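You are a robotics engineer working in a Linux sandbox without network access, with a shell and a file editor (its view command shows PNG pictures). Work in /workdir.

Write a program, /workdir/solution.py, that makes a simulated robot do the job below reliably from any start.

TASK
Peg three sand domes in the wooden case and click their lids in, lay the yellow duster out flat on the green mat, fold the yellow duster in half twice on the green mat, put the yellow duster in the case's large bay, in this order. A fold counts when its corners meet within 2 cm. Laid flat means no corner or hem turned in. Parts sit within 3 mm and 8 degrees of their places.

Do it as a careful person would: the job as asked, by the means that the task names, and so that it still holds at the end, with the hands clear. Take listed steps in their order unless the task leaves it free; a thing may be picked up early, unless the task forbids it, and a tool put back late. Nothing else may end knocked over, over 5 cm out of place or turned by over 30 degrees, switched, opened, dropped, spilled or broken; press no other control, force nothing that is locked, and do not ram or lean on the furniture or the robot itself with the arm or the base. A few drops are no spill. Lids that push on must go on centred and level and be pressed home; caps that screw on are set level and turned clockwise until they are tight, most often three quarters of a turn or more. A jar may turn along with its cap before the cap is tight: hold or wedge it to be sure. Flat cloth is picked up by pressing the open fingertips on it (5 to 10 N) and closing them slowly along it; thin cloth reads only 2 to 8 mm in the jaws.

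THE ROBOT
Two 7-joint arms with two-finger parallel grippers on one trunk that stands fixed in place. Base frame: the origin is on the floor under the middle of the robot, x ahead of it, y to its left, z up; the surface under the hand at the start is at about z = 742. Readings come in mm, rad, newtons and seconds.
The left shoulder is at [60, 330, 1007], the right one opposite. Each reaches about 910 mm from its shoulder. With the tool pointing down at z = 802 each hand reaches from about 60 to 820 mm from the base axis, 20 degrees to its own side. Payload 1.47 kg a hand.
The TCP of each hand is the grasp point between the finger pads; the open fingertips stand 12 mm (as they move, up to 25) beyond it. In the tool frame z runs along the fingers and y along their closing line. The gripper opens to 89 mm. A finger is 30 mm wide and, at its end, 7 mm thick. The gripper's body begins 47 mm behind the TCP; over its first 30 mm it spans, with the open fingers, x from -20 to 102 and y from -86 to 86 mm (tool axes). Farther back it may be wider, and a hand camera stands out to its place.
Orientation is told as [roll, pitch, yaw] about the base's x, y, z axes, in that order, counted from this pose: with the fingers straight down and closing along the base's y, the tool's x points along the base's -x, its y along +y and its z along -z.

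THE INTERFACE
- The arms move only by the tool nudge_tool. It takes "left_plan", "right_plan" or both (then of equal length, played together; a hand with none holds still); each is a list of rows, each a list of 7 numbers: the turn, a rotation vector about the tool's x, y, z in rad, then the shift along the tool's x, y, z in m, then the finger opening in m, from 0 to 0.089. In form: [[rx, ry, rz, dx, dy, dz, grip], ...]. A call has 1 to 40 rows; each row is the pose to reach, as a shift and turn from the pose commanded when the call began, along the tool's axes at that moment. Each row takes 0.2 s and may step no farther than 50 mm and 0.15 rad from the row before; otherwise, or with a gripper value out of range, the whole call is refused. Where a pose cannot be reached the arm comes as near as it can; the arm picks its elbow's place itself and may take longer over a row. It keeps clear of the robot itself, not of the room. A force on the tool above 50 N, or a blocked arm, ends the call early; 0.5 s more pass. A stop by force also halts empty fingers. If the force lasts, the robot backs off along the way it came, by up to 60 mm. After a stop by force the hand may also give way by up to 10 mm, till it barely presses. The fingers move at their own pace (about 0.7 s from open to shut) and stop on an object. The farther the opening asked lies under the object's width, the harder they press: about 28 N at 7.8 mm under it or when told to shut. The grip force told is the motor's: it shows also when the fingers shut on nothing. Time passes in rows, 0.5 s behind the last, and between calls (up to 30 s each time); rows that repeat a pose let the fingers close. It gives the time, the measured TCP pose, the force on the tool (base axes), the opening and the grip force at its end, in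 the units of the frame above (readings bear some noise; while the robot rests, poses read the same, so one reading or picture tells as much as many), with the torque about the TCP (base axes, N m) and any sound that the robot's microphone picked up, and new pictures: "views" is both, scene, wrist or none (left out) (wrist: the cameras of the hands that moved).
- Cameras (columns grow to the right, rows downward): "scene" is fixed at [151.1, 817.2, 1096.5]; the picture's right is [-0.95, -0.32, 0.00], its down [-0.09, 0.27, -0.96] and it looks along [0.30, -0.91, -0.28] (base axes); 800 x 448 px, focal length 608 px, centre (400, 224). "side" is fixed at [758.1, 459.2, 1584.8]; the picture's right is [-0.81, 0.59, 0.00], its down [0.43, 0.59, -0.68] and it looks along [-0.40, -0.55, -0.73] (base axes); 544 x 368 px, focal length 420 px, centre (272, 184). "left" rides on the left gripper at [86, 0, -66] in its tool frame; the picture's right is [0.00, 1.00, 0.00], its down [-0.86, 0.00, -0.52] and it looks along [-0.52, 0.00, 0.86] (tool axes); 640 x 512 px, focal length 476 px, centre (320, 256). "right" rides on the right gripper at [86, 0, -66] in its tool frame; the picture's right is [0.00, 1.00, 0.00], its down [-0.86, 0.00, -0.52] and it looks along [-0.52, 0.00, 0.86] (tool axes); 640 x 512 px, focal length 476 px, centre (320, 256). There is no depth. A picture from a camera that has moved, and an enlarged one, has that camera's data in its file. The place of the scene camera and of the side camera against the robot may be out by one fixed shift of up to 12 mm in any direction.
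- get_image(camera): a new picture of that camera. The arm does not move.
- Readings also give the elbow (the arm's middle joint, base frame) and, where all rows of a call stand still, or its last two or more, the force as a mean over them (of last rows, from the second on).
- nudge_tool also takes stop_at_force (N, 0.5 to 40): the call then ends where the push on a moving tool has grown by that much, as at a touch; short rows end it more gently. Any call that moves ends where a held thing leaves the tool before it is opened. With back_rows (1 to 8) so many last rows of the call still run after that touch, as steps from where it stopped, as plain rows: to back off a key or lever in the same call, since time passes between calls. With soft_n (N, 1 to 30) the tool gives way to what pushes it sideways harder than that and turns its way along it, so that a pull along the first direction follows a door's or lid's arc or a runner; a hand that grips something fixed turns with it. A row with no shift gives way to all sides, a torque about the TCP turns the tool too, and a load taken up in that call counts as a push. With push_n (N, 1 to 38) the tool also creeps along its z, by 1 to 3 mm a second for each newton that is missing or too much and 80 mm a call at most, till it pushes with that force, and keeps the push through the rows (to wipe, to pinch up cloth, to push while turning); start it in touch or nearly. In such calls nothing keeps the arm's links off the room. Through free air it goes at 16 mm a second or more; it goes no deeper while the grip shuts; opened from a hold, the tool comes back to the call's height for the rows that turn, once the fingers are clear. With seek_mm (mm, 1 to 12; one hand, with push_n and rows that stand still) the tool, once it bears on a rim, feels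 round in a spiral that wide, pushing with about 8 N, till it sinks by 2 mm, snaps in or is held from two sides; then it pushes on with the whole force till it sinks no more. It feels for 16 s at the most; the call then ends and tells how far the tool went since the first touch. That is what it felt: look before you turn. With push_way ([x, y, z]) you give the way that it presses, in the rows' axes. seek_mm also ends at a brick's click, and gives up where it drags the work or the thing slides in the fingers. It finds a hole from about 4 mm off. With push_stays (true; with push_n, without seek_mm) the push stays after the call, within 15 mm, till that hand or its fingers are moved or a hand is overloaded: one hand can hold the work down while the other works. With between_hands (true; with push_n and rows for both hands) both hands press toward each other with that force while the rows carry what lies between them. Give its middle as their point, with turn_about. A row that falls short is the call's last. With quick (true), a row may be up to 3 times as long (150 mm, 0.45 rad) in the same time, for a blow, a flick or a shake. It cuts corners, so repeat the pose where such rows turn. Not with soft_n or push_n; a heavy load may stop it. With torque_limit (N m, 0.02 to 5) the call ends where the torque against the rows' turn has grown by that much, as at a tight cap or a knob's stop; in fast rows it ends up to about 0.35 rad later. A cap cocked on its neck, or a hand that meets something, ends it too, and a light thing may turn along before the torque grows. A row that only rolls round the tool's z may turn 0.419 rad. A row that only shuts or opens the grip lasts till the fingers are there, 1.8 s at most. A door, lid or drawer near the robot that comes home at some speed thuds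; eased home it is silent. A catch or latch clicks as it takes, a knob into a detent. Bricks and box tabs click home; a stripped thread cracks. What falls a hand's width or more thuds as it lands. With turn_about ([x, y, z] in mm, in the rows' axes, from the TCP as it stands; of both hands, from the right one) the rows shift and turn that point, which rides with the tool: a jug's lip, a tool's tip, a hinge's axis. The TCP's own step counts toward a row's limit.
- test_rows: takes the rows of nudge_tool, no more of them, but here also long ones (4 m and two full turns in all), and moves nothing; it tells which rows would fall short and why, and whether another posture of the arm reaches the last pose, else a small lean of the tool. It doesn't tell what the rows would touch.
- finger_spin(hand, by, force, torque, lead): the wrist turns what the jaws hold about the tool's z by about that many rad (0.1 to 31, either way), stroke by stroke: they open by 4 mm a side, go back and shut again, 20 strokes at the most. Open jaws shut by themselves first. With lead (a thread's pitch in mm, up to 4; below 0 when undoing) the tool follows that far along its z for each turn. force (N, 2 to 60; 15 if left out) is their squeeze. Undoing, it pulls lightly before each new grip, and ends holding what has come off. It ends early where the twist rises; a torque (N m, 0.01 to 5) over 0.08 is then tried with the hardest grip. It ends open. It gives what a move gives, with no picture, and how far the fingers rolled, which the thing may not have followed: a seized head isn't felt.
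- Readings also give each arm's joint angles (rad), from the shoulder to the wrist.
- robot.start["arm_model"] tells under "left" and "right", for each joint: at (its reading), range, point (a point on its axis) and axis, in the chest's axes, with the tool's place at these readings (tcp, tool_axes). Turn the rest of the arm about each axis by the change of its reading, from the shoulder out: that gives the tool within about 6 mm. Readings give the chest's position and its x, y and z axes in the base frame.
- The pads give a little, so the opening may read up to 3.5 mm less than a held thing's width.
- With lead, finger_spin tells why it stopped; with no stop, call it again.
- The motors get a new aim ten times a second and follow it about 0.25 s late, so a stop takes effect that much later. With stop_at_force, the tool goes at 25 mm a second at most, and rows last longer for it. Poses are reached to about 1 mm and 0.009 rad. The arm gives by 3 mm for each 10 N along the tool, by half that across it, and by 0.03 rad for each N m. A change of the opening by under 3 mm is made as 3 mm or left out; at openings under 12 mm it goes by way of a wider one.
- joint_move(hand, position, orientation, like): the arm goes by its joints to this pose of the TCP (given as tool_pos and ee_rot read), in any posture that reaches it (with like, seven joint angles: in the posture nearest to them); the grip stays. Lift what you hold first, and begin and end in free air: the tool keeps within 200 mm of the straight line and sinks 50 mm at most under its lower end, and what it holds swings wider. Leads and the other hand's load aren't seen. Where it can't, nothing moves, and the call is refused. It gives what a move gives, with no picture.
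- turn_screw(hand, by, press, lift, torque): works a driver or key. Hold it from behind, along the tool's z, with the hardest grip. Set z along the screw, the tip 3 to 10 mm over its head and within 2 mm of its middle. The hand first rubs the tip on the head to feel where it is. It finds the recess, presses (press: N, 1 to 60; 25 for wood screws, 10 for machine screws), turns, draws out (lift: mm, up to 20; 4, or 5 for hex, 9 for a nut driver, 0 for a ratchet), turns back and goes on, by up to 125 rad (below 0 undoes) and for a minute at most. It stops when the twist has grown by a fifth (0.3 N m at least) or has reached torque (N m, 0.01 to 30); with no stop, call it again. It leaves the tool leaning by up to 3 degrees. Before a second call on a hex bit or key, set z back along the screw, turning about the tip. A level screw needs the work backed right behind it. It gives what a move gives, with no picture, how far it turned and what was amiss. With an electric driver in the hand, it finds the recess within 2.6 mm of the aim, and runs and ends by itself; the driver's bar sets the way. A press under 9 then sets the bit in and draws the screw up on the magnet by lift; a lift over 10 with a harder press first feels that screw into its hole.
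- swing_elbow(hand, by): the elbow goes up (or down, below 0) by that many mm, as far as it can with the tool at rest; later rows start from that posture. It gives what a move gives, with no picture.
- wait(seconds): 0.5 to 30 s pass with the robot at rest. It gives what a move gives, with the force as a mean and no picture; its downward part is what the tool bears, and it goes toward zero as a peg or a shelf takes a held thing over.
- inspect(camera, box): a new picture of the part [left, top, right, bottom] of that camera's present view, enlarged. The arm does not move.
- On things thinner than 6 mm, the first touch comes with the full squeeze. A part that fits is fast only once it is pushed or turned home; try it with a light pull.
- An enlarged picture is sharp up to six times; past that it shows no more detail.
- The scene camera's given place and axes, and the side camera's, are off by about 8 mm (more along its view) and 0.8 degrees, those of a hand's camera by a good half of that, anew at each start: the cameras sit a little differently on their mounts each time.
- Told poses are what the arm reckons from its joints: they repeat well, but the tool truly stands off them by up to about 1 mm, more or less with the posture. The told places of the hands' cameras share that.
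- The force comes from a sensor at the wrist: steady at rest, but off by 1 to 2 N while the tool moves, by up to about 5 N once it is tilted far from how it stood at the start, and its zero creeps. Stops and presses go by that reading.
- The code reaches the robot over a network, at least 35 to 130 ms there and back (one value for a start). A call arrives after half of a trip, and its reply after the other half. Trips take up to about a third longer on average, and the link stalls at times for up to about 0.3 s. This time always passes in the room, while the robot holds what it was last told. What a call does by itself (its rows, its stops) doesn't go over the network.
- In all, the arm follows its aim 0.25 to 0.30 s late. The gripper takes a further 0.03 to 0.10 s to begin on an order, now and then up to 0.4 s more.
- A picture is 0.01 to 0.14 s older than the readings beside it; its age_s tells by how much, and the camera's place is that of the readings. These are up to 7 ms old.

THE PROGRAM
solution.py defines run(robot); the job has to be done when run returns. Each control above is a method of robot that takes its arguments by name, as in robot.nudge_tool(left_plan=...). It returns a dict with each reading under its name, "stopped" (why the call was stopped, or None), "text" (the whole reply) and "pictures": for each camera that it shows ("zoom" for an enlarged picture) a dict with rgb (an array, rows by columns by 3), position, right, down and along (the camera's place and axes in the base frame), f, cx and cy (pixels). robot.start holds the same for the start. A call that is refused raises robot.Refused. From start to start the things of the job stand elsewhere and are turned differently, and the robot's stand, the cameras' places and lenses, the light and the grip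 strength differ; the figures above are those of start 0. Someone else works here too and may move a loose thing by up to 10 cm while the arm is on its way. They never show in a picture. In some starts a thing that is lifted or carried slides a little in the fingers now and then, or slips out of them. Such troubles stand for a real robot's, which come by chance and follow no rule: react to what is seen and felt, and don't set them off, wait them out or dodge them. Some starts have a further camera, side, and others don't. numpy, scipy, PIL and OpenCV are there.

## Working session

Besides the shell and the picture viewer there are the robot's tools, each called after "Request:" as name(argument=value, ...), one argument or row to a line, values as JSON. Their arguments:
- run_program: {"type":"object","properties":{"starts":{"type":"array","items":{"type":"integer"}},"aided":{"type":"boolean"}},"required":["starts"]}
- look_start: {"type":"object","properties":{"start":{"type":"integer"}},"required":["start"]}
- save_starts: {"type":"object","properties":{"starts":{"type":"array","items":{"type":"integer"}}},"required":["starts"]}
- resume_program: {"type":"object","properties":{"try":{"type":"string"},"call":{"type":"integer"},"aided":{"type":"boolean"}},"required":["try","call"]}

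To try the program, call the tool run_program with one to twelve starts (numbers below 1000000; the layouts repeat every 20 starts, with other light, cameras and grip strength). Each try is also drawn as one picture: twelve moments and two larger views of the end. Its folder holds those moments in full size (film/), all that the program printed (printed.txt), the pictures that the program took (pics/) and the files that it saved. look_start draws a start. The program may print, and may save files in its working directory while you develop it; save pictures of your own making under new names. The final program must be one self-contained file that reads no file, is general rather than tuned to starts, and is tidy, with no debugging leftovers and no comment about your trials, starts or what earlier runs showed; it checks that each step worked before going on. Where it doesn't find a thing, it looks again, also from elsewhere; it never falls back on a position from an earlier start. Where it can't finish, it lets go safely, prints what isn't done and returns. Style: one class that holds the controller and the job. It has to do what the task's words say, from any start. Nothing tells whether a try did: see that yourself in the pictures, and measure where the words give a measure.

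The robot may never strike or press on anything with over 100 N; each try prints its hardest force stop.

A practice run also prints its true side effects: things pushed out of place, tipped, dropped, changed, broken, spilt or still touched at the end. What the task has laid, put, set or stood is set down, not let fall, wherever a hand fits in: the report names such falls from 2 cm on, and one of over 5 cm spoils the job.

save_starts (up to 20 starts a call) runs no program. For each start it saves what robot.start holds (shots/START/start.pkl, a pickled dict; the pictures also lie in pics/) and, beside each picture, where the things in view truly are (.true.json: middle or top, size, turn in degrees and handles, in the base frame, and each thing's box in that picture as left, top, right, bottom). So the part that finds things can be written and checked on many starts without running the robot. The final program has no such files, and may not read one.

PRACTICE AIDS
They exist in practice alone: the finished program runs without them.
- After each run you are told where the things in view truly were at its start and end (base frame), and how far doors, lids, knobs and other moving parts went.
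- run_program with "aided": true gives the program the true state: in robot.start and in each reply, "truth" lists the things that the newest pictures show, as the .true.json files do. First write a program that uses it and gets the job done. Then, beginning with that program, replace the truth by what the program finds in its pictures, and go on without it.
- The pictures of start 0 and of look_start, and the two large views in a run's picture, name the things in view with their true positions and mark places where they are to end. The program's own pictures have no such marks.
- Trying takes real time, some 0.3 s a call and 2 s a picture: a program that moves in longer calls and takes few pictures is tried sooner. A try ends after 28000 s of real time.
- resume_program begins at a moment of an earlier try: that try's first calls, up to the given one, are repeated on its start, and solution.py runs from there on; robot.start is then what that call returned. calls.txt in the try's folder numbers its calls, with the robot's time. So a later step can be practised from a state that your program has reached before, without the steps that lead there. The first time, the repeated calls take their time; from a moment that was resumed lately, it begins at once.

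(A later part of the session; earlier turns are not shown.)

```bash
cd /workdir; cat src/e_cloth.py | head -270
```

```text
    # ------------------------------------------------------------------ the duster: looking and pinching

    def rest_pose(self, hand):
        place = np.array([480, self.case[1] + 290, 1040] if hand == 'left' else [560, self.wall + 230, 1040])
        return place, np.array([self.easy_yaw(hand, place), 0, 0]), 89

    def park(self, hand):
        if norm(self.place[hand] - self.rest_pose(hand)[0]) > 20:
            self.travel({hand: self.rest_pose(hand)}, 860)

    def find_duster(self):
        """Looks down on the mat beside the case, and again from elsewhere until the whole duster shows."""
        over = np.array([self.near_x + 180, self.case[1] - 305])
        for attempt in range(5):
            pose = self.view_pose('right', at(over, TABLE), 560, -1.5 * np.pi)
            self.travel({'left': self.rest_pose('left'), 'right': (*pose, 89)}, 860)
            for h in HANDS:
                self.tidy_arm(h)
            self.open_wide('right')
            shape = self.duster_shape(self.picture('right'))
            self.cloth_truth()  #dbg
            if shape is not None and shape.cut is None:
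                return shape
            self.log('look again', None if shape is None else shape.cut)  #dbg
            aim = shape.cut if shape is not None else self.case[:2] + [100 * attempt - 100, -100]
            over = over + unit(aim - over) * 90
        raise Trouble('the duster is not to be seen whole')

    @staticmethod
    def spot(xy, ridge, inward, opening=40, play=0.0, neat=False, deeper=None, most=np.inf):
        """A place to pinch: the way its ridge will run (give or take play) and the way into the cloth. In a neat
        pinch the inner finger stays put, and the ridge is spread out afterwards. The spot moves by deeper for each
        mm more of opening; a pinch thicker than most has caught a second layer."""
        return SimpleNamespace(xy=xy, ridge=ridge, inward=inward, opening=opening, play=play, neat=neat, most=most,
                               deeper=inward / 2 if deeper is None else deeper, shut=xy + neat * inward * opening / 2)

    def pinch_poses(self, hand, spot):
        """The ways in which a hand can stand on a spot with its fingers' faces along the spot's ridge."""
        found, easy = [], self.easy_yaw(hand, spot.xy)
        floor = min(self.ground(spot.xy, 0), CASE_FLOOR)
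        tips = UP * tip_length(spot.opening)
        fingers = tips + [[x, s * (spot.opening / 2 + y), z] for x in (-16, 16) for s in (-1, 1) for y, z in ((8, 0), (20, -25))]
        for half_turn, off in itertools.product((0, 1, -1), (0, 0.25, -0.25, 0.5, -0.5, 0.8, -0.8, 1.2, -1.2, 1.57)):
            if abs(off) <= spot.play:
                yaw = easy + wrap(spot.ridge - easy, np.pi) + half_turn * np.pi + off
                pose = self.best_pose(hand, at(spot.xy, floor), yaw, leans=np.outer(np.arange(-12, 16) * -0.05, heading(yaw)))
                pose.cost = 2 * pose.cost + abs(off) + 0.15 * abs(yaw - easy)
                axes = axes_of(pose.attitude)
                pose.place = pose.place + axes @ (FINGERTIP - tips)
                outer = pose.place + fingers @ axes.T
                if pose.lack < 6 and (self.ground(outer[:, :2], 6) <= np.maximum(outer[:, 2], floor)).all():
                    found.append(pose)
        return sorted(found, key=lambda pose: pose.cost)[:5]

    def hover(self, openings, ways, clear=45):
        """Brings the hands over the first poses of their ways, ready to follow them."""
        self.travel({h: (*self.free_pose(h, way[0].place + UP * clear, way[0].attitude), openings[h]) for h, way in ways.items()}, 850)
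        for h, way in ways.items():
            self.mind_elbow(h, [(pose.place, pose.attitude) for pose in way] + [(way[-1].place + UP * 60, way[-1].attitude)])

    def press(self, hands, force):
        """Lowers fingertips that stand just over the cloth until they press on it."""
        for _ in range(3):
            self.shift(hands, 0, push_n=force, hold=3)
            hands = [h for h in hands if self.read(h, 'wrist_force')[2] < 0.65 * force]
            if not hands:
                return

    def work_fingers(self, openings, drifts, force):
        """Slowly opens or shuts fingertips that press on the cloth, while each hand moves by its drift. The fingers
        grow longer as they shut, so the hands make up for that."""
        steps = int(max(abs(opening - self.grip[h]) for h, opening in openings.items()) // 6.5) + 1
        ways = {}
        for h, opening in openings.items():
            first, along = self.grip[h], axes_of(self.attitude[h])[:, 2] * (1 if opening > self.grip[h] else 0.7)
            ways[h] = [(self.place[h] + drifts[h] * (w - first) / (opening - first) + along * (tip_length(first) - tip_length(w)), None, w)
                       for w in np.maximum(np.linspace(first, opening, steps + 1)[1:], 12)]
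        self.play(ways, hold=1, push_n=force)

    def gather(self, poses, openings, drifts, force=7):
        """Presses the open fingertips down at these poses, shuts them slowly and lifts them a little. Meanwhile each
        hand moves by its drift times the way of a finger."""
        hands = list(poses)
        self.play({h: [(pose.place + UP * 25, pose.attitude, openings[h]), (pose.place + UP * 5, None, None)]
                   for h, pose in poses.items()}, step=25)
        self.press(hands, force)
        self.say('press', hands)  #dbg
        with suppress(Slipped):
            self.work_fingers(dict.fromkeys(hands, 12), {h: drifts[h] * (openings[h] - 12) / 2 for h in hands}, force)
        self.say('worked', hands)  #dbg
        stalled = hands
        for drift, opening in ((5, 7), (0, 0), (0, 0)):
            with suppress(Slipped):
                self.play({h: [(self.place[h] + UP * 3 + drifts[h] * drift, None, opening), (None, None, None), (None, None, 0)]
                           for h in stalled})
            self.say('shut', stalled)  #dbg
            stalled = [h for h in stalled if self.read(h, 'finger_force') < 14 and self.read(h, 'width') > 5]
            if not stalled:
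                break
        self.lift(hands, 25)
        self.say('lifted', hands)  #dbg

    def pinch(self, spots, ways, clear=45, tries=4):
        """Pinches up a ridge of cloth at each spot. A hand that misses tries again with a larger bite, and one that
        has caught two layers with a smaller one."""
        hands, places = list(spots), {h: ways[h][0].place for h in spots}
        self.hover({h: spots[h].opening for h in hands}, ways, clear)
        for h, spot in spots.items():
            spot.outer = -np.sign(axes_of(ways[h][0].attitude)[:2, 1] @ spot.inward)
        for attempt in range(tries):
            self.gather({h: SimpleNamespace(place=places[h], attitude=ways[h][0].attitude) for h in hands},
                        {h: spots[h].opening for h in hands}, {h: -self.outward(h, spots[h]) * spots[h].neat for h in hands})
            widths = {h: self.read(h, 'width') for h in hands}
            hands = [h for h in hands if widths[h] < 1.8 or (widths[h] > spots[h].most and attempt < 2)]
            if not hands:
                return
            self.log('MISS', hands, widths)  #dbg
            held = {h: spots[h] for h in (hands if attempt < tries - 1 else spots) if self.holds(h)}
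            if held:
                self.shift(held, -UP * 24, step=13)
                self.spread(held)
            for h in hands:
                bite = -8 if widths[h] >= 1.8 else 8 if spots[h].opening >= 40 else 5
                spots[h].opening, places[h] = spots[h].opening + bite, places[h] + at(spots[h].deeper * bite, 0)
        self.lift(list(spots), 45)
        raise Trouble('a pinch missed')

    def outward(self, hand, spot):
        """The level way from the inner finger to the outer one."""
        return at(unit(axes_of(self.attitude[hand])[:2, 1]), 0) * spot.outer

    def lift(self, hands, by):
        """Raises the hands, also where something slips from them on the way."""
        ways = {h: [(*self.free_pose(h, self.place[h] + UP * by, self.attitude[h]), None)] if by > 30
                else [(self.place[h] + UP * by, None, None)] for h in hands}
        for _ in range(3):
            with suppress(Slipped):
                return self.play(ways, step=15)

    def holds(self, hand):
        return self.grip[hand] < 5 and self.read(hand, 'width') > 0.6

    def spread(self, spots, sweep=0):
        """Undoes pinches: the fingers press and open, in a neat pinch the outer one alone, and move outward by sweep."""
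        self.press(spots, 4)
        openings = {h: spot.opening + 8 for h, spot in spots.items()}
        self.work_fingers(openings, {h: self.outward(h, spot) * (spot.neat * openings[h] / 2 + sweep) for h, spot in spots.items()}, 4)
        self.say('spread', spots)  #dbg

    def canted(self, hand, tip, outward):
        """A pose with the fingertips at tip, and the outer one a little lower than the inner where the arm allows."""
        yaw, lean = self.attitude[hand][0], self.attitude[hand][1:]
        leans = np.outer(np.arange(-15, 16) * 0.05, heading(yaw)) - 0.02 * outward[:2]
        pose = self.best_pose(hand, tip, yaw, leans[norm(leans - lean).argmin()], leans)
        return pose if pose.lack < 10 else self.best_pose(hand, tip, yaw, lean)

    def release(self, spots, onward=None):
        """Lets go of cloth that lies. Either the ridges are tipped over by that much in the way of the drag, or the
        hands land inward, so that the loose corners trail under the outer fingers, and these spread the ridges out."""
        if onward is None:
            sweep, out = 14, {h: self.outward(h, spot) for h, spot in spots.items()}
            self.carry_cloth({h: [self.canted(h, at(self.fingertip(h) - out[h] * sweep, TABLE + 5), out[h])] for h in spots}, step=7)
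            self.spread(spots, sweep)
        else:
            self.shift(spots, -UP * 10, step=7)
            self.play({h: [(None, None, 20), (self.place[h] + UP * 6, None, None),
                           (*self.free_pose(h, self.place[h] + at(onward, 9), self.attitude[h]), None)] for h in spots}, step=14)
        self.lift(list(spots), 45)

    def let_go(self):
        """Lays whatever cloth the hands still hold on the mat, opens them and lifts them clear."""
        for _ in range(4):
            try:
                if self.read('right', 'elbow')[1] < self.wall + 145:
                    self.shift(['right'], np.array([50.0, 30, 5]), step=20)
                holding = [h for h in HANDS if self.holds(h)]
                if len(holding) == 1 and self.fingertip(holding[0])[2] > TABLE + 120:
                    self.park(OTHER[holding[0]])
                    above = at([self.near_x + 170, self.left_y - 130], self.fingertip(holding[0])[2])
                    self.carry_cloth({holding[0]: [self.best_pose(holding[0], above, self.attitude[holding[0]][0])]}, step=35)
                if holding:
                    tips = {h: self.fingertip(h) for h in holding}
                    self.carry_cloth({h: [self.best_pose(h, at(tip, self.ground(tip[:2], 25) + 20), self.attitude[h][0], self.attitude[h][1:])]
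                                      for h, tip in tips.items()}, step=35)
                    self.shift(holding, 0, grip=30, hold=1)
                for h in HANDS:
                    if self.fingertip(h)[2] < TABLE + 80:
                        self.lift([h], 60)
                return self.park('left')
            except Trouble as trouble:
                self.log('TROUBLE again', trouble)  #dbg
        self.shift(HANDS, UP * 20, grip=30, hold=1)

    # ------------------------------------------------------------------ the duster: laying

    def lay_by_one(self, spot):
        """Hangs the duster from one spot and drags it out on the mat, so that a corner trails on the left.
        Gives the place where the hand let go, or None if the spot is out of reach."""
        start, end = np.array([self.near_x + 50, self.left_y - 15]), np.array([self.near_x + 290, self.left_y - 360])
        best = None
        for pose in self.pinch_poses('right', spot):
            yaw = pose.attitude[0]
            turn = np.clip(self.easy_yaw('right', end) - yaw, -1, 1)
            way = [self.best_pose('right', tip, yaw + turn * s) for s, tip in
                   ((0.2, at(spot.xy, TABLE + 230)), (1, at(start, TABLE + 455)),
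                    (1, at((start + end) / 2, TABLE + 230)), (1, at(end, TABLE + 18)))]
            cost = pose.cost + sum(p.cost for p in way) / 4
            if max(p.lack for p in way) < 15 and (best is None or cost < best[0]):
                best = cost, pose, way
        if best is None:
            return None
        _, pose, way = best
        self.pinch({'right': spot}, {'right': [pose] + way}, clear=90)
        self.play({'right': [(p.place, p.attitude, None) for p in way[:2]]}, hold=2)
        self.play({'right': [(p.place, p.attitude, None) for p in way[2:]]}, step=38)
        self.say('laid', ['right'])  #dbg
        self.release({'right': spot}, unit(end - start) * 22)
        return end

    @staticmethod
    def lay(end, drag, length, longest, tip=None, from_left=False):
        """A two-handed lay: where it ends, whether it is dragged away from the robot (1) or towards it (-1), the
        length that hangs below the hands, the most that may lie between them, and how far the pinches are tipped over."""
        return SimpleNamespace(end=np.array(end), drag=np.array([drag, 0.0]), length=length, longest=longest, tip=tip, from_left=from_left)

    @staticmethod
    def stations(held, lay, span):
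        """The stations from the pinch up to where the cloth hangs, and from there down to where it lies and up again."""
        middle, angle = (held['left'] + held['right']) / 2, bearing(held['left'] - held['right'])
        turn = wrap(np.pi / 2 - angle)
        end = lay.end - [0, span / 2 * lay.from_left]
        hang = end - lay.drag * (lay.length + 30)
        up = [(middle + (hang - middle) * onward ** 2, angle + turn * onward, TABLE + 25 + lay.length * rise, turn * onward)
              for onward, rise in ((0.25, 0.34), (0.5, 0.68), (0.75, 1), (1, 1))]
        down = [(hang + (end - hang) * s, angle + turn, TABLE + height, turn) for s, height in
                ((0, lay.length + 22), (0.33, lay.length * 0.7), (0.66, lay.length * 0.36), (0.9, 30), (1, 13 if lay.tip else 20))]
        return up, down + [(end + lay.drag * (lay.tip or 0), angle + turn, TABLE + 70, turn)]

    def pair_way(self, hand, yaw, stations, span):
        """A hand's poses at stations (middle, direction from right to left, height, turn from the pinch)."""
        return [self.best_pose(hand, at(middle + SIGN[hand] * heading(angle) * span / 2, z), yaw + turn) for middle, angle, z, turn in stations]

    def plan_pair(self, spots, lay=None):
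        """Chooses how two hands stand on their spots so that both can follow the whole lay; None if they cannot."""
        held = {h: spots[h].shut for h in HANDS}
        near = norm(held['left'] - held['right'])
        choices = {}
        for h in HANDS:
            choices[h] = []
            for pose in self.pinch_poses(h, spots[h]):
                way = [pose]
                for part, span in enumerate((near, max(near, lay.longest - 8)) if lay else ()):
                    way += self.pair_way(h, pose.attitude[0], self.stations(held, lay, span)[part], span)
                if max(p.lack for p in way) < 15:
                    choices[h].append((pose.cost + np.mean([p.cost for p in way]), way))
        best = None
        for (left_cost, left), (right_cost, right) in itertools.product(*choices.values()):
            gap = min(self.arms_gap(a, b) for a, b in zip(left, right))
            cost = left_cost + right_cost + max(20 - gap, 0) / 20
            if gap > -2 and (best is None or cost < best.cost):
                best = SimpleNamespace(cost=cost, gap=gap, spots=spots, lay=lay, ways={'left': left, 'right': right})
        return best

    def lay_by_two(self, plan, slack=1.0):
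        """Pinches, hangs the duster taut between the hands and drags it down onto its place."""
        spots, lay = plan.spots, plan.lay
        self.log('plan cost %.2f gap %.0f' % (plan.cost, plan.gap))  #dbg
        self.pinch(spots, plan.ways)
        yaws = {h: plan.ways[h][0].attitude[0] for h in HANDS}
        held = {h: self.fingertip(h)[:2] for h in HANDS}
```

```bash
cd /workdir; cat src/e_cloth.py | tail -n +271; cat src/f_job.py src/b_job.py
```

```text
        span = norm(held['left'] - held['right']) - slack

        def follow(stations, **options):
            self.carry_cloth({h: self.pair_way(h, yaws[h], stations, span) for h in HANDS}, **options)

        up = self.stations(held, lay, max(span, lay.longest - 40))[0]
        follow(up, step=40, hold=1)
        self.say('up', HANDS)  #dbg
        if lay.longest > span:
            slack, span = span, lay.longest
            follow(up[-1:], stop_at_force=2.5)
            self.say('taut from %.0f to %.0f' % (slack, norm(self.fingertip('left') - self.fingertip('right'))), HANDS)  #dbg
            span = max(slack, norm(self.fingertip('left') - self.fingertip('right')) - 8)
        down = self.stations(held, lay, span)[1]
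        self.mind_elbow('right', [(pose.place, pose.attitude) for pose in self.pair_way('right', yaws['right'], down, span)])
        follow(down[:1], hold=2)
        follow(down[1:-1], step=32)
        self.say('laid', HANDS)  #dbg
        self.release(spots, lay.tip and lay.drag * lay.tip)

    def both_ways(self, a, b):
        """Two places as (left hand's, right hand's), the likelier order first."""
        middle = (a.point + b.point) / 2
        across = perp(sum(unit(middle - self.shoulder[h][:2]) for h in HANDS))
        return [(a, b), (b, a)][::1 if (a.point - b.point) @ across > 0 else -1]

    # ------------------------------------------------------------------ the duster: unfolding

    def tip_near(self, shape, index):
        """The outline's tip at this index, or a blunt one made there."""
        point = shape.line[index]
        near = [t for t in shape.tips if norm(t.point - point) < 22]
        if not near:
            near = [SimpleNamespace(index=index, point=point, real=0.0, blunt=10.0, inward=unit(shape.centre - point))]
            shape.tips += near
        return min(near, key=lambda t: norm(t.point - point))

    def plan_ends(self, shape, head):
        """A lay by the corner that trailed behind one hand and by the duster's other end."""
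        first = self.tip_near(shape, np.argmax(norm(shape.line - head)))
        last = self.tip_near(shape, np.argmax(norm(shape.line - first.point)))
        for left, right in self.both_ways(first, last):
            across = unit(left.point - right.point)
            spots = {h: self.spot(t.point + unit(t.inward + s * across) * 28, bearing(across), s * across, play=1.57)
                     for h, t, s in (('left', left, -1), ('right', right, 1))}
            plan = self.plan_pair(spots, self.lay([self.near_x + 25, self.left_y - 20], -1, 0.92 * SIDE, 1.35 * SIDE, 22, True))
            if plan:
                plan.likely = [(np.array([1, 0]), 1.0)] + [
                    (unit([-0.3, s]), 0.8 if t is first else 0.35) for t, s in ((left, 1), (right, -1))]
                return plan
        return None

    def plan_hem(self, shape, likely, over):
        """A lay by two neighbouring corners. The outline's tips may be where a fold meets a hem; likely tells in
        which ways the last lay has put true corners outermost, and how surely."""
        openness = np.clip((shape.area / DUSTER.prod() - 0.5) / 0.3, 0.25, 0.8)
        known = [(self.tip_near(shape, np.argmax(shape.line @ way)), value) for way, value in likely]
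        for tip in shape.tips:
            tip.trust = max([openness * tip.real] + [value + 0.3 * tip.real for t, value in known if t is tip])
        found = []
        for a, b in itertools.permutations(shape.tips, 2):
            between = np.roll(shape.line, -a.index, 0)[:(b.index - a.index) % len(shape.line)]
            chord = norm(b.point - a.point)
            if 0.6 * SIDE < chord < 1.12 * SIDE and 2 * len(between) < 1.4 * chord:
                bow = abs(cross(between - a.point, unit(b.point - a.point))).max()
                found.append((a.trust + b.trust - bow / 80 - max(abs(chord - 0.97 * SIDE) - 20, 0) / 100, a, b))
        for score, a, b in sorted(found, key=lambda f: -f[0]):
            self.log('hem', np.round(a.point), np.round(b.point), round(score, 2), round(a.real, 1), round(b.real, 1))  #dbg
            inward = perp(unit(b.point - a.point))
            plans = [self.plan_drag(left, right, inward, over, 3.2 if openness < 0.3 else np.inf) for left, right in self.both_ways(a, b) if score > 0.7]
            if any(plans):
                return min(filter(None, plans), key=lambda plan: plan.cost + 0.5 * plan.lay.drag[0])
        return None

    def plan_drag(self, left, right, inward, over, most):
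        """A lay with the hem ahead, and with the same face up unless the duster is to be turned over."""
        across = unit(left.point - right.point)
        onward = np.sign(cross(across, inward)) * (-1 if over else 1)
        spots = {'left': self.corner_spot(left, -across, inward, most), 'right': self.corner_spot(right, across, inward, most)}
        x = self.near_x + 15 + 30 * over if onward < 0 else max(self.near_x - 25, self.mat[0] + 20) + SIDE + 15 - 30 * over
        plan = self.plan_pair(spots, self.lay([x, self.left_y - SIDE / 2 - 22], onward, SIDE - 15, SIDE - 20, 50 if over else None))
        if plan:
            plan.likely = [(unit([-onward, s]), 0.7) for s in (0.8, -0.8)] + [
                (unit([onward, s]), min(0.4, 0.4 * tip.trust)) for tip, s in ((left, 1), (right, -1))]
        return plan

    def corner_spot(self, tip, along, inward, most):
        if tip.real > 0.5:
            return self.spot(tip.corner + along * 30 + inward * 15, bearing(inward), along, 40, 0.5, True, along / 2 + 0.7 * inward, most)
        into = unit(2 * tip.inward + inward + along)
        return self.spot(tip.point + into * 32, bearing(perp(into)), into, play=1.2, neat=True)

    def single_spots(self, shape, anywhere):
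        """Spots to hang the duster from: the outline's far tips, unless anywhere will do, then any part of its rim."""
        for tip in sorted(shape.tips, key=lambda t: -norm(t.point - shape.centre) * self.random.uniform(0.6, 1)) * (not anywhere):
            yield self.spot(tip.point + tip.inward * 26, bearing(tip.inward), tip.inward, play=1.57)
        for point in self.random.permutation(shape.line[::15]):
            inward = unit(shape.centre - point)
            yield self.spot(point + inward * 26, bearing(inward), inward, play=1.57)

    def pull_hem(self, square, way):
        """Presses two fingertips on the corners of the far hem (way 1) or the near one (-1), and draws them outward
        and apart. Tells whether they were in reach."""
        k = int(np.argmax((square.corners + np.roll(square.corners, -1, 0))[:, 0] * way))
        corners = np.roll(square.corners, -k, 0)
        inward = perp(unit(corners[1] - corners[0]))
        ends = [SimpleNamespace(point=p, blunt=b) for p, b in zip(corners[:2], np.roll(square.blunt, -k))]
        left, right = self.both_ways(*ends)[0]
        across = unit(left.point - right.point)
        spots = {h: self.spot(end.point + unit(inward - s * across) * (17 + end.blunt), bearing(inward), inward, 0, play=0.8)
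                 for h, end, s in (('left', left, 1), ('right', right, -1))}
        plan = self.plan_pair(spots)
        if plan is None:
            return False
        room = corners[:2, 0].min() - self.near_x + 5 if way < 0 else self.near_x + 410 - corners[:2, 0].max()
        onward = -inward * np.clip(room, 0, 75)
        apart = across * (max(square.sides[k - 2] - square.sides[k], 0) + left.blunt + right.blunt + 8) / 2
        for h, s in zip(HANDS, (1, -1)):
            attitude = plan.ways[h][0].attitude
            plan.ways[h].append(self.best_pose(h, at(spots[h].xy + onward + s * apart, TABLE), attitude[0], attitude[1:],
                                               np.outer(np.arange(-15, 16) * 0.05, heading(attitude[0]))))
        self.hover(dict.fromkeys(HANDS, 0), plan.ways)
        self.play({h: [(start.place + UP * 5, start.attitude, None)] for h, (start, _) in plan.ways.items()}, step=22)
        self.press(HANDS, 4)
        self.say('press', HANDS)  #dbg
        self.play({h: [(self.place[h] + end.place - start.place, end.attitude, None)] for h, (start, end) in plan.ways.items()},
                  step=12, hold=1, push_n=4)
        self.say('pulled', HANDS)  #dbg
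        self.lift(HANDS, 45)
        return True

    def press_on(self, hand, way, opening):
        """Presses a hand's fingertips on the duster at the first pose of its way."""
        self.park(OTHER[hand])
        self.hover({hand: opening}, {hand: way}, 50)
        self.play({hand: [(way[0].place + UP * 12, way[0].attitude, None)]}, step=20)
        self.press([hand], 4)
        self.say('press', [hand])  #dbg

    def iron(self, corner, out, cant, length):
        """Flattens a corner: of two fingertips on the duster, the inner one holds it down while the outer one, higher
        by the cant, strokes out to the corner. Tells whether the corner was in reach."""
        out, self.end = unit(out), dict.fromkeys(HANDS, 0)
        floor = min(self.ground(corner - out * 60, 0), CASE_FLOOR)
        points, options = np.array([at(corner - out * (14 + length * s), floor) for s in (1, 0.5)]), []
        for h in HANDS:
            attitudes, costs, _ = self.leanings(h, points, self.yaw_along(h, corner, perp(out)), 0.0, True)
            options.append((costs[0] + norm(corner - self.fingertip(h)[:2]) / 5000, h, attitudes[0]))
        cost, hand, attitude = min(options, key=lambda option: option[0])
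        self.log('iron', hand, np.round(corner), np.round(out, 2), cant, 'cost %.2f' % cost)  #dbg
        if cost > 1.5:
            return False
        self.press_on(hand, [self.pose_at(hand, point, attitude + np.r_[0, out * cant], 12) for point in points], 12)
        self.work_fingers({hand: 12 + length}, {hand: at(out, 0) * length / 2}, 4)
        self.say('ironed', [hand])  #dbg
        self.lift([hand], 45)
        return True

    def smooth(self, square):
        """Irons the corner that is turned in the most or has the most rucks near it; tells whether there was one."""
        rucks = [square.rucks[norm(square.rucks - corner) < 110] for corner in square.corners]
        needs = 40 * np.maximum(square.blunt - 7.5, 0) + list(map(len, rucks))
        k = needs.argmax()
        corner = square.corners[k]
        out = unit(corner - square.corners[[k - 1, k - 3]]).sum(0) / 2
        if len(rucks[k]) > 15 and square.blunt[k] < 12:
            out = out + unit(corner - np.median(rucks[k], 0))
        self.log('SMOOTH', np.round(needs), np.round(square.blunt))  #dbg
        return needs[k] > 15 and self.iron(corner, out, self.mode['smooth'], 76)

    def look_in_case(self):
        """Looks down on the case's large bay; gives the duster's outline."""
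        pose = self.view_pose('left', at(placed([BAY_OFFSET, 0], self.case), TABLE), 400, -1.5 * np.pi)
        self.travel({'left': (*pose, 89), 'right': self.rest_pose('right')}, 860)
        pic = self.picture('left')
        self.case = self.refine_box(pic, CASE_HALF, CASE_TOP, self.case)
        return self.duster_shape(pic, CASE_FLOOR + 6)

    def fetch_back(self, shape):
        """Takes the duster out of the case and lays it on the mat."""
        centre = local((self.look_in_case() or shape).centre, self.case)
        xy = placed(np.clip(centre - [BAY_OFFSET, 0], -50, 50) + [BAY_OFFSET, 0], self.case)
        spot = self.spot(xy, self.case[2], perp(heading(self.case[2])), play=1.57)
        poses = self.pinch_poses('left', spot)
        if not poses:
            raise Trouble('the duster is out of reach')
        self.pinch({'left': spot}, {'left': poses[:1]})
        self.carry_cloth({'left': [self.best_pose('left', at(xy, TABLE + 400), poses[0].attitude[0])]}, step=35)
        self.let_go()

    @staticmethod
    def flaw(square):
        """By how many mm the outline falls short of that of a flat rectangle."""
        if square is None:
            return np.inf
        return max(square.wavy, square.blunt.max() - 2, abs(square.sides[:2] - square.sides[2:]).max() / 2, square.skew / 5,
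                   DUSTER.sum() + 4 - square.sides.sum() / 2)

    def flatten(self, likely):
        """Works the duster open by turns of hanging and dragging it, then smooths it; gives its outline. A corner
        that stays turned in is underneath, and comes on top when the duster is turned over."""
        head, chores = None, []
        hangs = closed_lays = open_lays = 0
        while self.reply['t'] < TIME_LIMIT:
            try:
                self.tag = 'top'  #dbg
                shape = self.find_duster()
                square = self.square_of(shape)
                flaw = self.flaw(square)
                self.log('ROUND after %.0f' % flaw, 'area', round(shape.area), square and ('sides', np.round(square.sides).tolist(), 'wavy', round(square.wavy), 'blunt', np.round(square.blunt).tolist(), 'skew', round(square.skew), 'rucks', len(square.rucks)))  #dbg
                if self.ground(shape.centre, 0) > TABLE:
                    self.log('DO fetch')  #dbg
                    self.fetch_back(shape)
                    head, likely, chores = None, [], []
                    continue
                done = False
                while chores and 8 < flaw < 65 and not done:
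                    chore = chores.pop(0)
                    done = self.smooth(square) if chore == 'smooth' else (chore > 0 or flaw < 25) and self.pull_hem(square, chore)
                if done:
                    self.log('DO', chore)  #dbg
                    continue
                if flaw < 11 + min(open_lays, 2) and square.blunt.max() < 10:
                    if square.centre[0] < self.near_x + 205 or not self.pull_hem(square, -1):
                        return square
                    self.log('DO nearer')  #dbg
                    continue
                closed_lays = 0 if shape.area > 0.7 * DUSTER.prod() else closed_lays
                open_lays = open_lays + 1 if flaw < 45 else 0
                if head is not None:
                    plan, slack = self.plan_ends(shape, head), 25
                else:
                    over = open_lays % 4 == 3 and square.blunt.max() > 12
                    plan, slack = self.plan_hem(shape, likely, over) if closed_lays < 2 else None, 4
                self.log('DO', 'one' if plan is None else 'hem%+d' % plan.lay.drag[0] + ' over' * bool(plan.lay.tip) if head is None else 'ends')  #dbg
                hem, head, likely, chores = head is None, None, [], []
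                if plan:
                    closed_lays += hem
                    self.lay_by_two(plan, slack)
                    likely, chores = plan.likely, ['smooth'] if plan.lay.tip else [1, 'smooth', 'smooth', -1]
                else:
                    hangs, closed_lays = hangs + 1, 0
                    head = next((end for end in map(self.lay_by_one, self.single_spots(shape, hangs % 2 == 0)) if end is not None), None)
            except Trouble as trouble:
                self.log('TROUBLE', trouble)  #dbg
                self.let_go()
        raise Trouble('the duster does not come flat')

    # ------------------------------------------------------------------ the job

    def work(self):
        """Takes the steps in their order, as far as they succeed, and ends with the hands clear."""
        steps = [('find the mat and the case', self.survey),
                 ('peg the domes', lambda: self.fit_parts(DOME, self.pegged, self.peg_dome)),
                 ('click the lids in', lambda: self.fit_parts(LID, self.lidded, self.click_lid)),
                 ('flatten, fold and stow the duster', self.put_duster_away)]
        for k, (_, step) in enumerate(steps):
            try:
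                self.log('STEP', _)  #dbg
                step()
            except Trouble as trouble:
                print(f'Not done: {"; ".join(name for name, _ in steps[k:])} ({trouble}).')
                break
        else:
            print('Done: the domes are pegged, their lids are in, and the folded duster lies in the large bay.')
        if self.near_x is not None:
            with suppress(Trouble):
                self.travel({h: self.rest_pose(h) for h in HANDS}, 860)
class Job:
    """The controller of both arms and the job that it does."""
```

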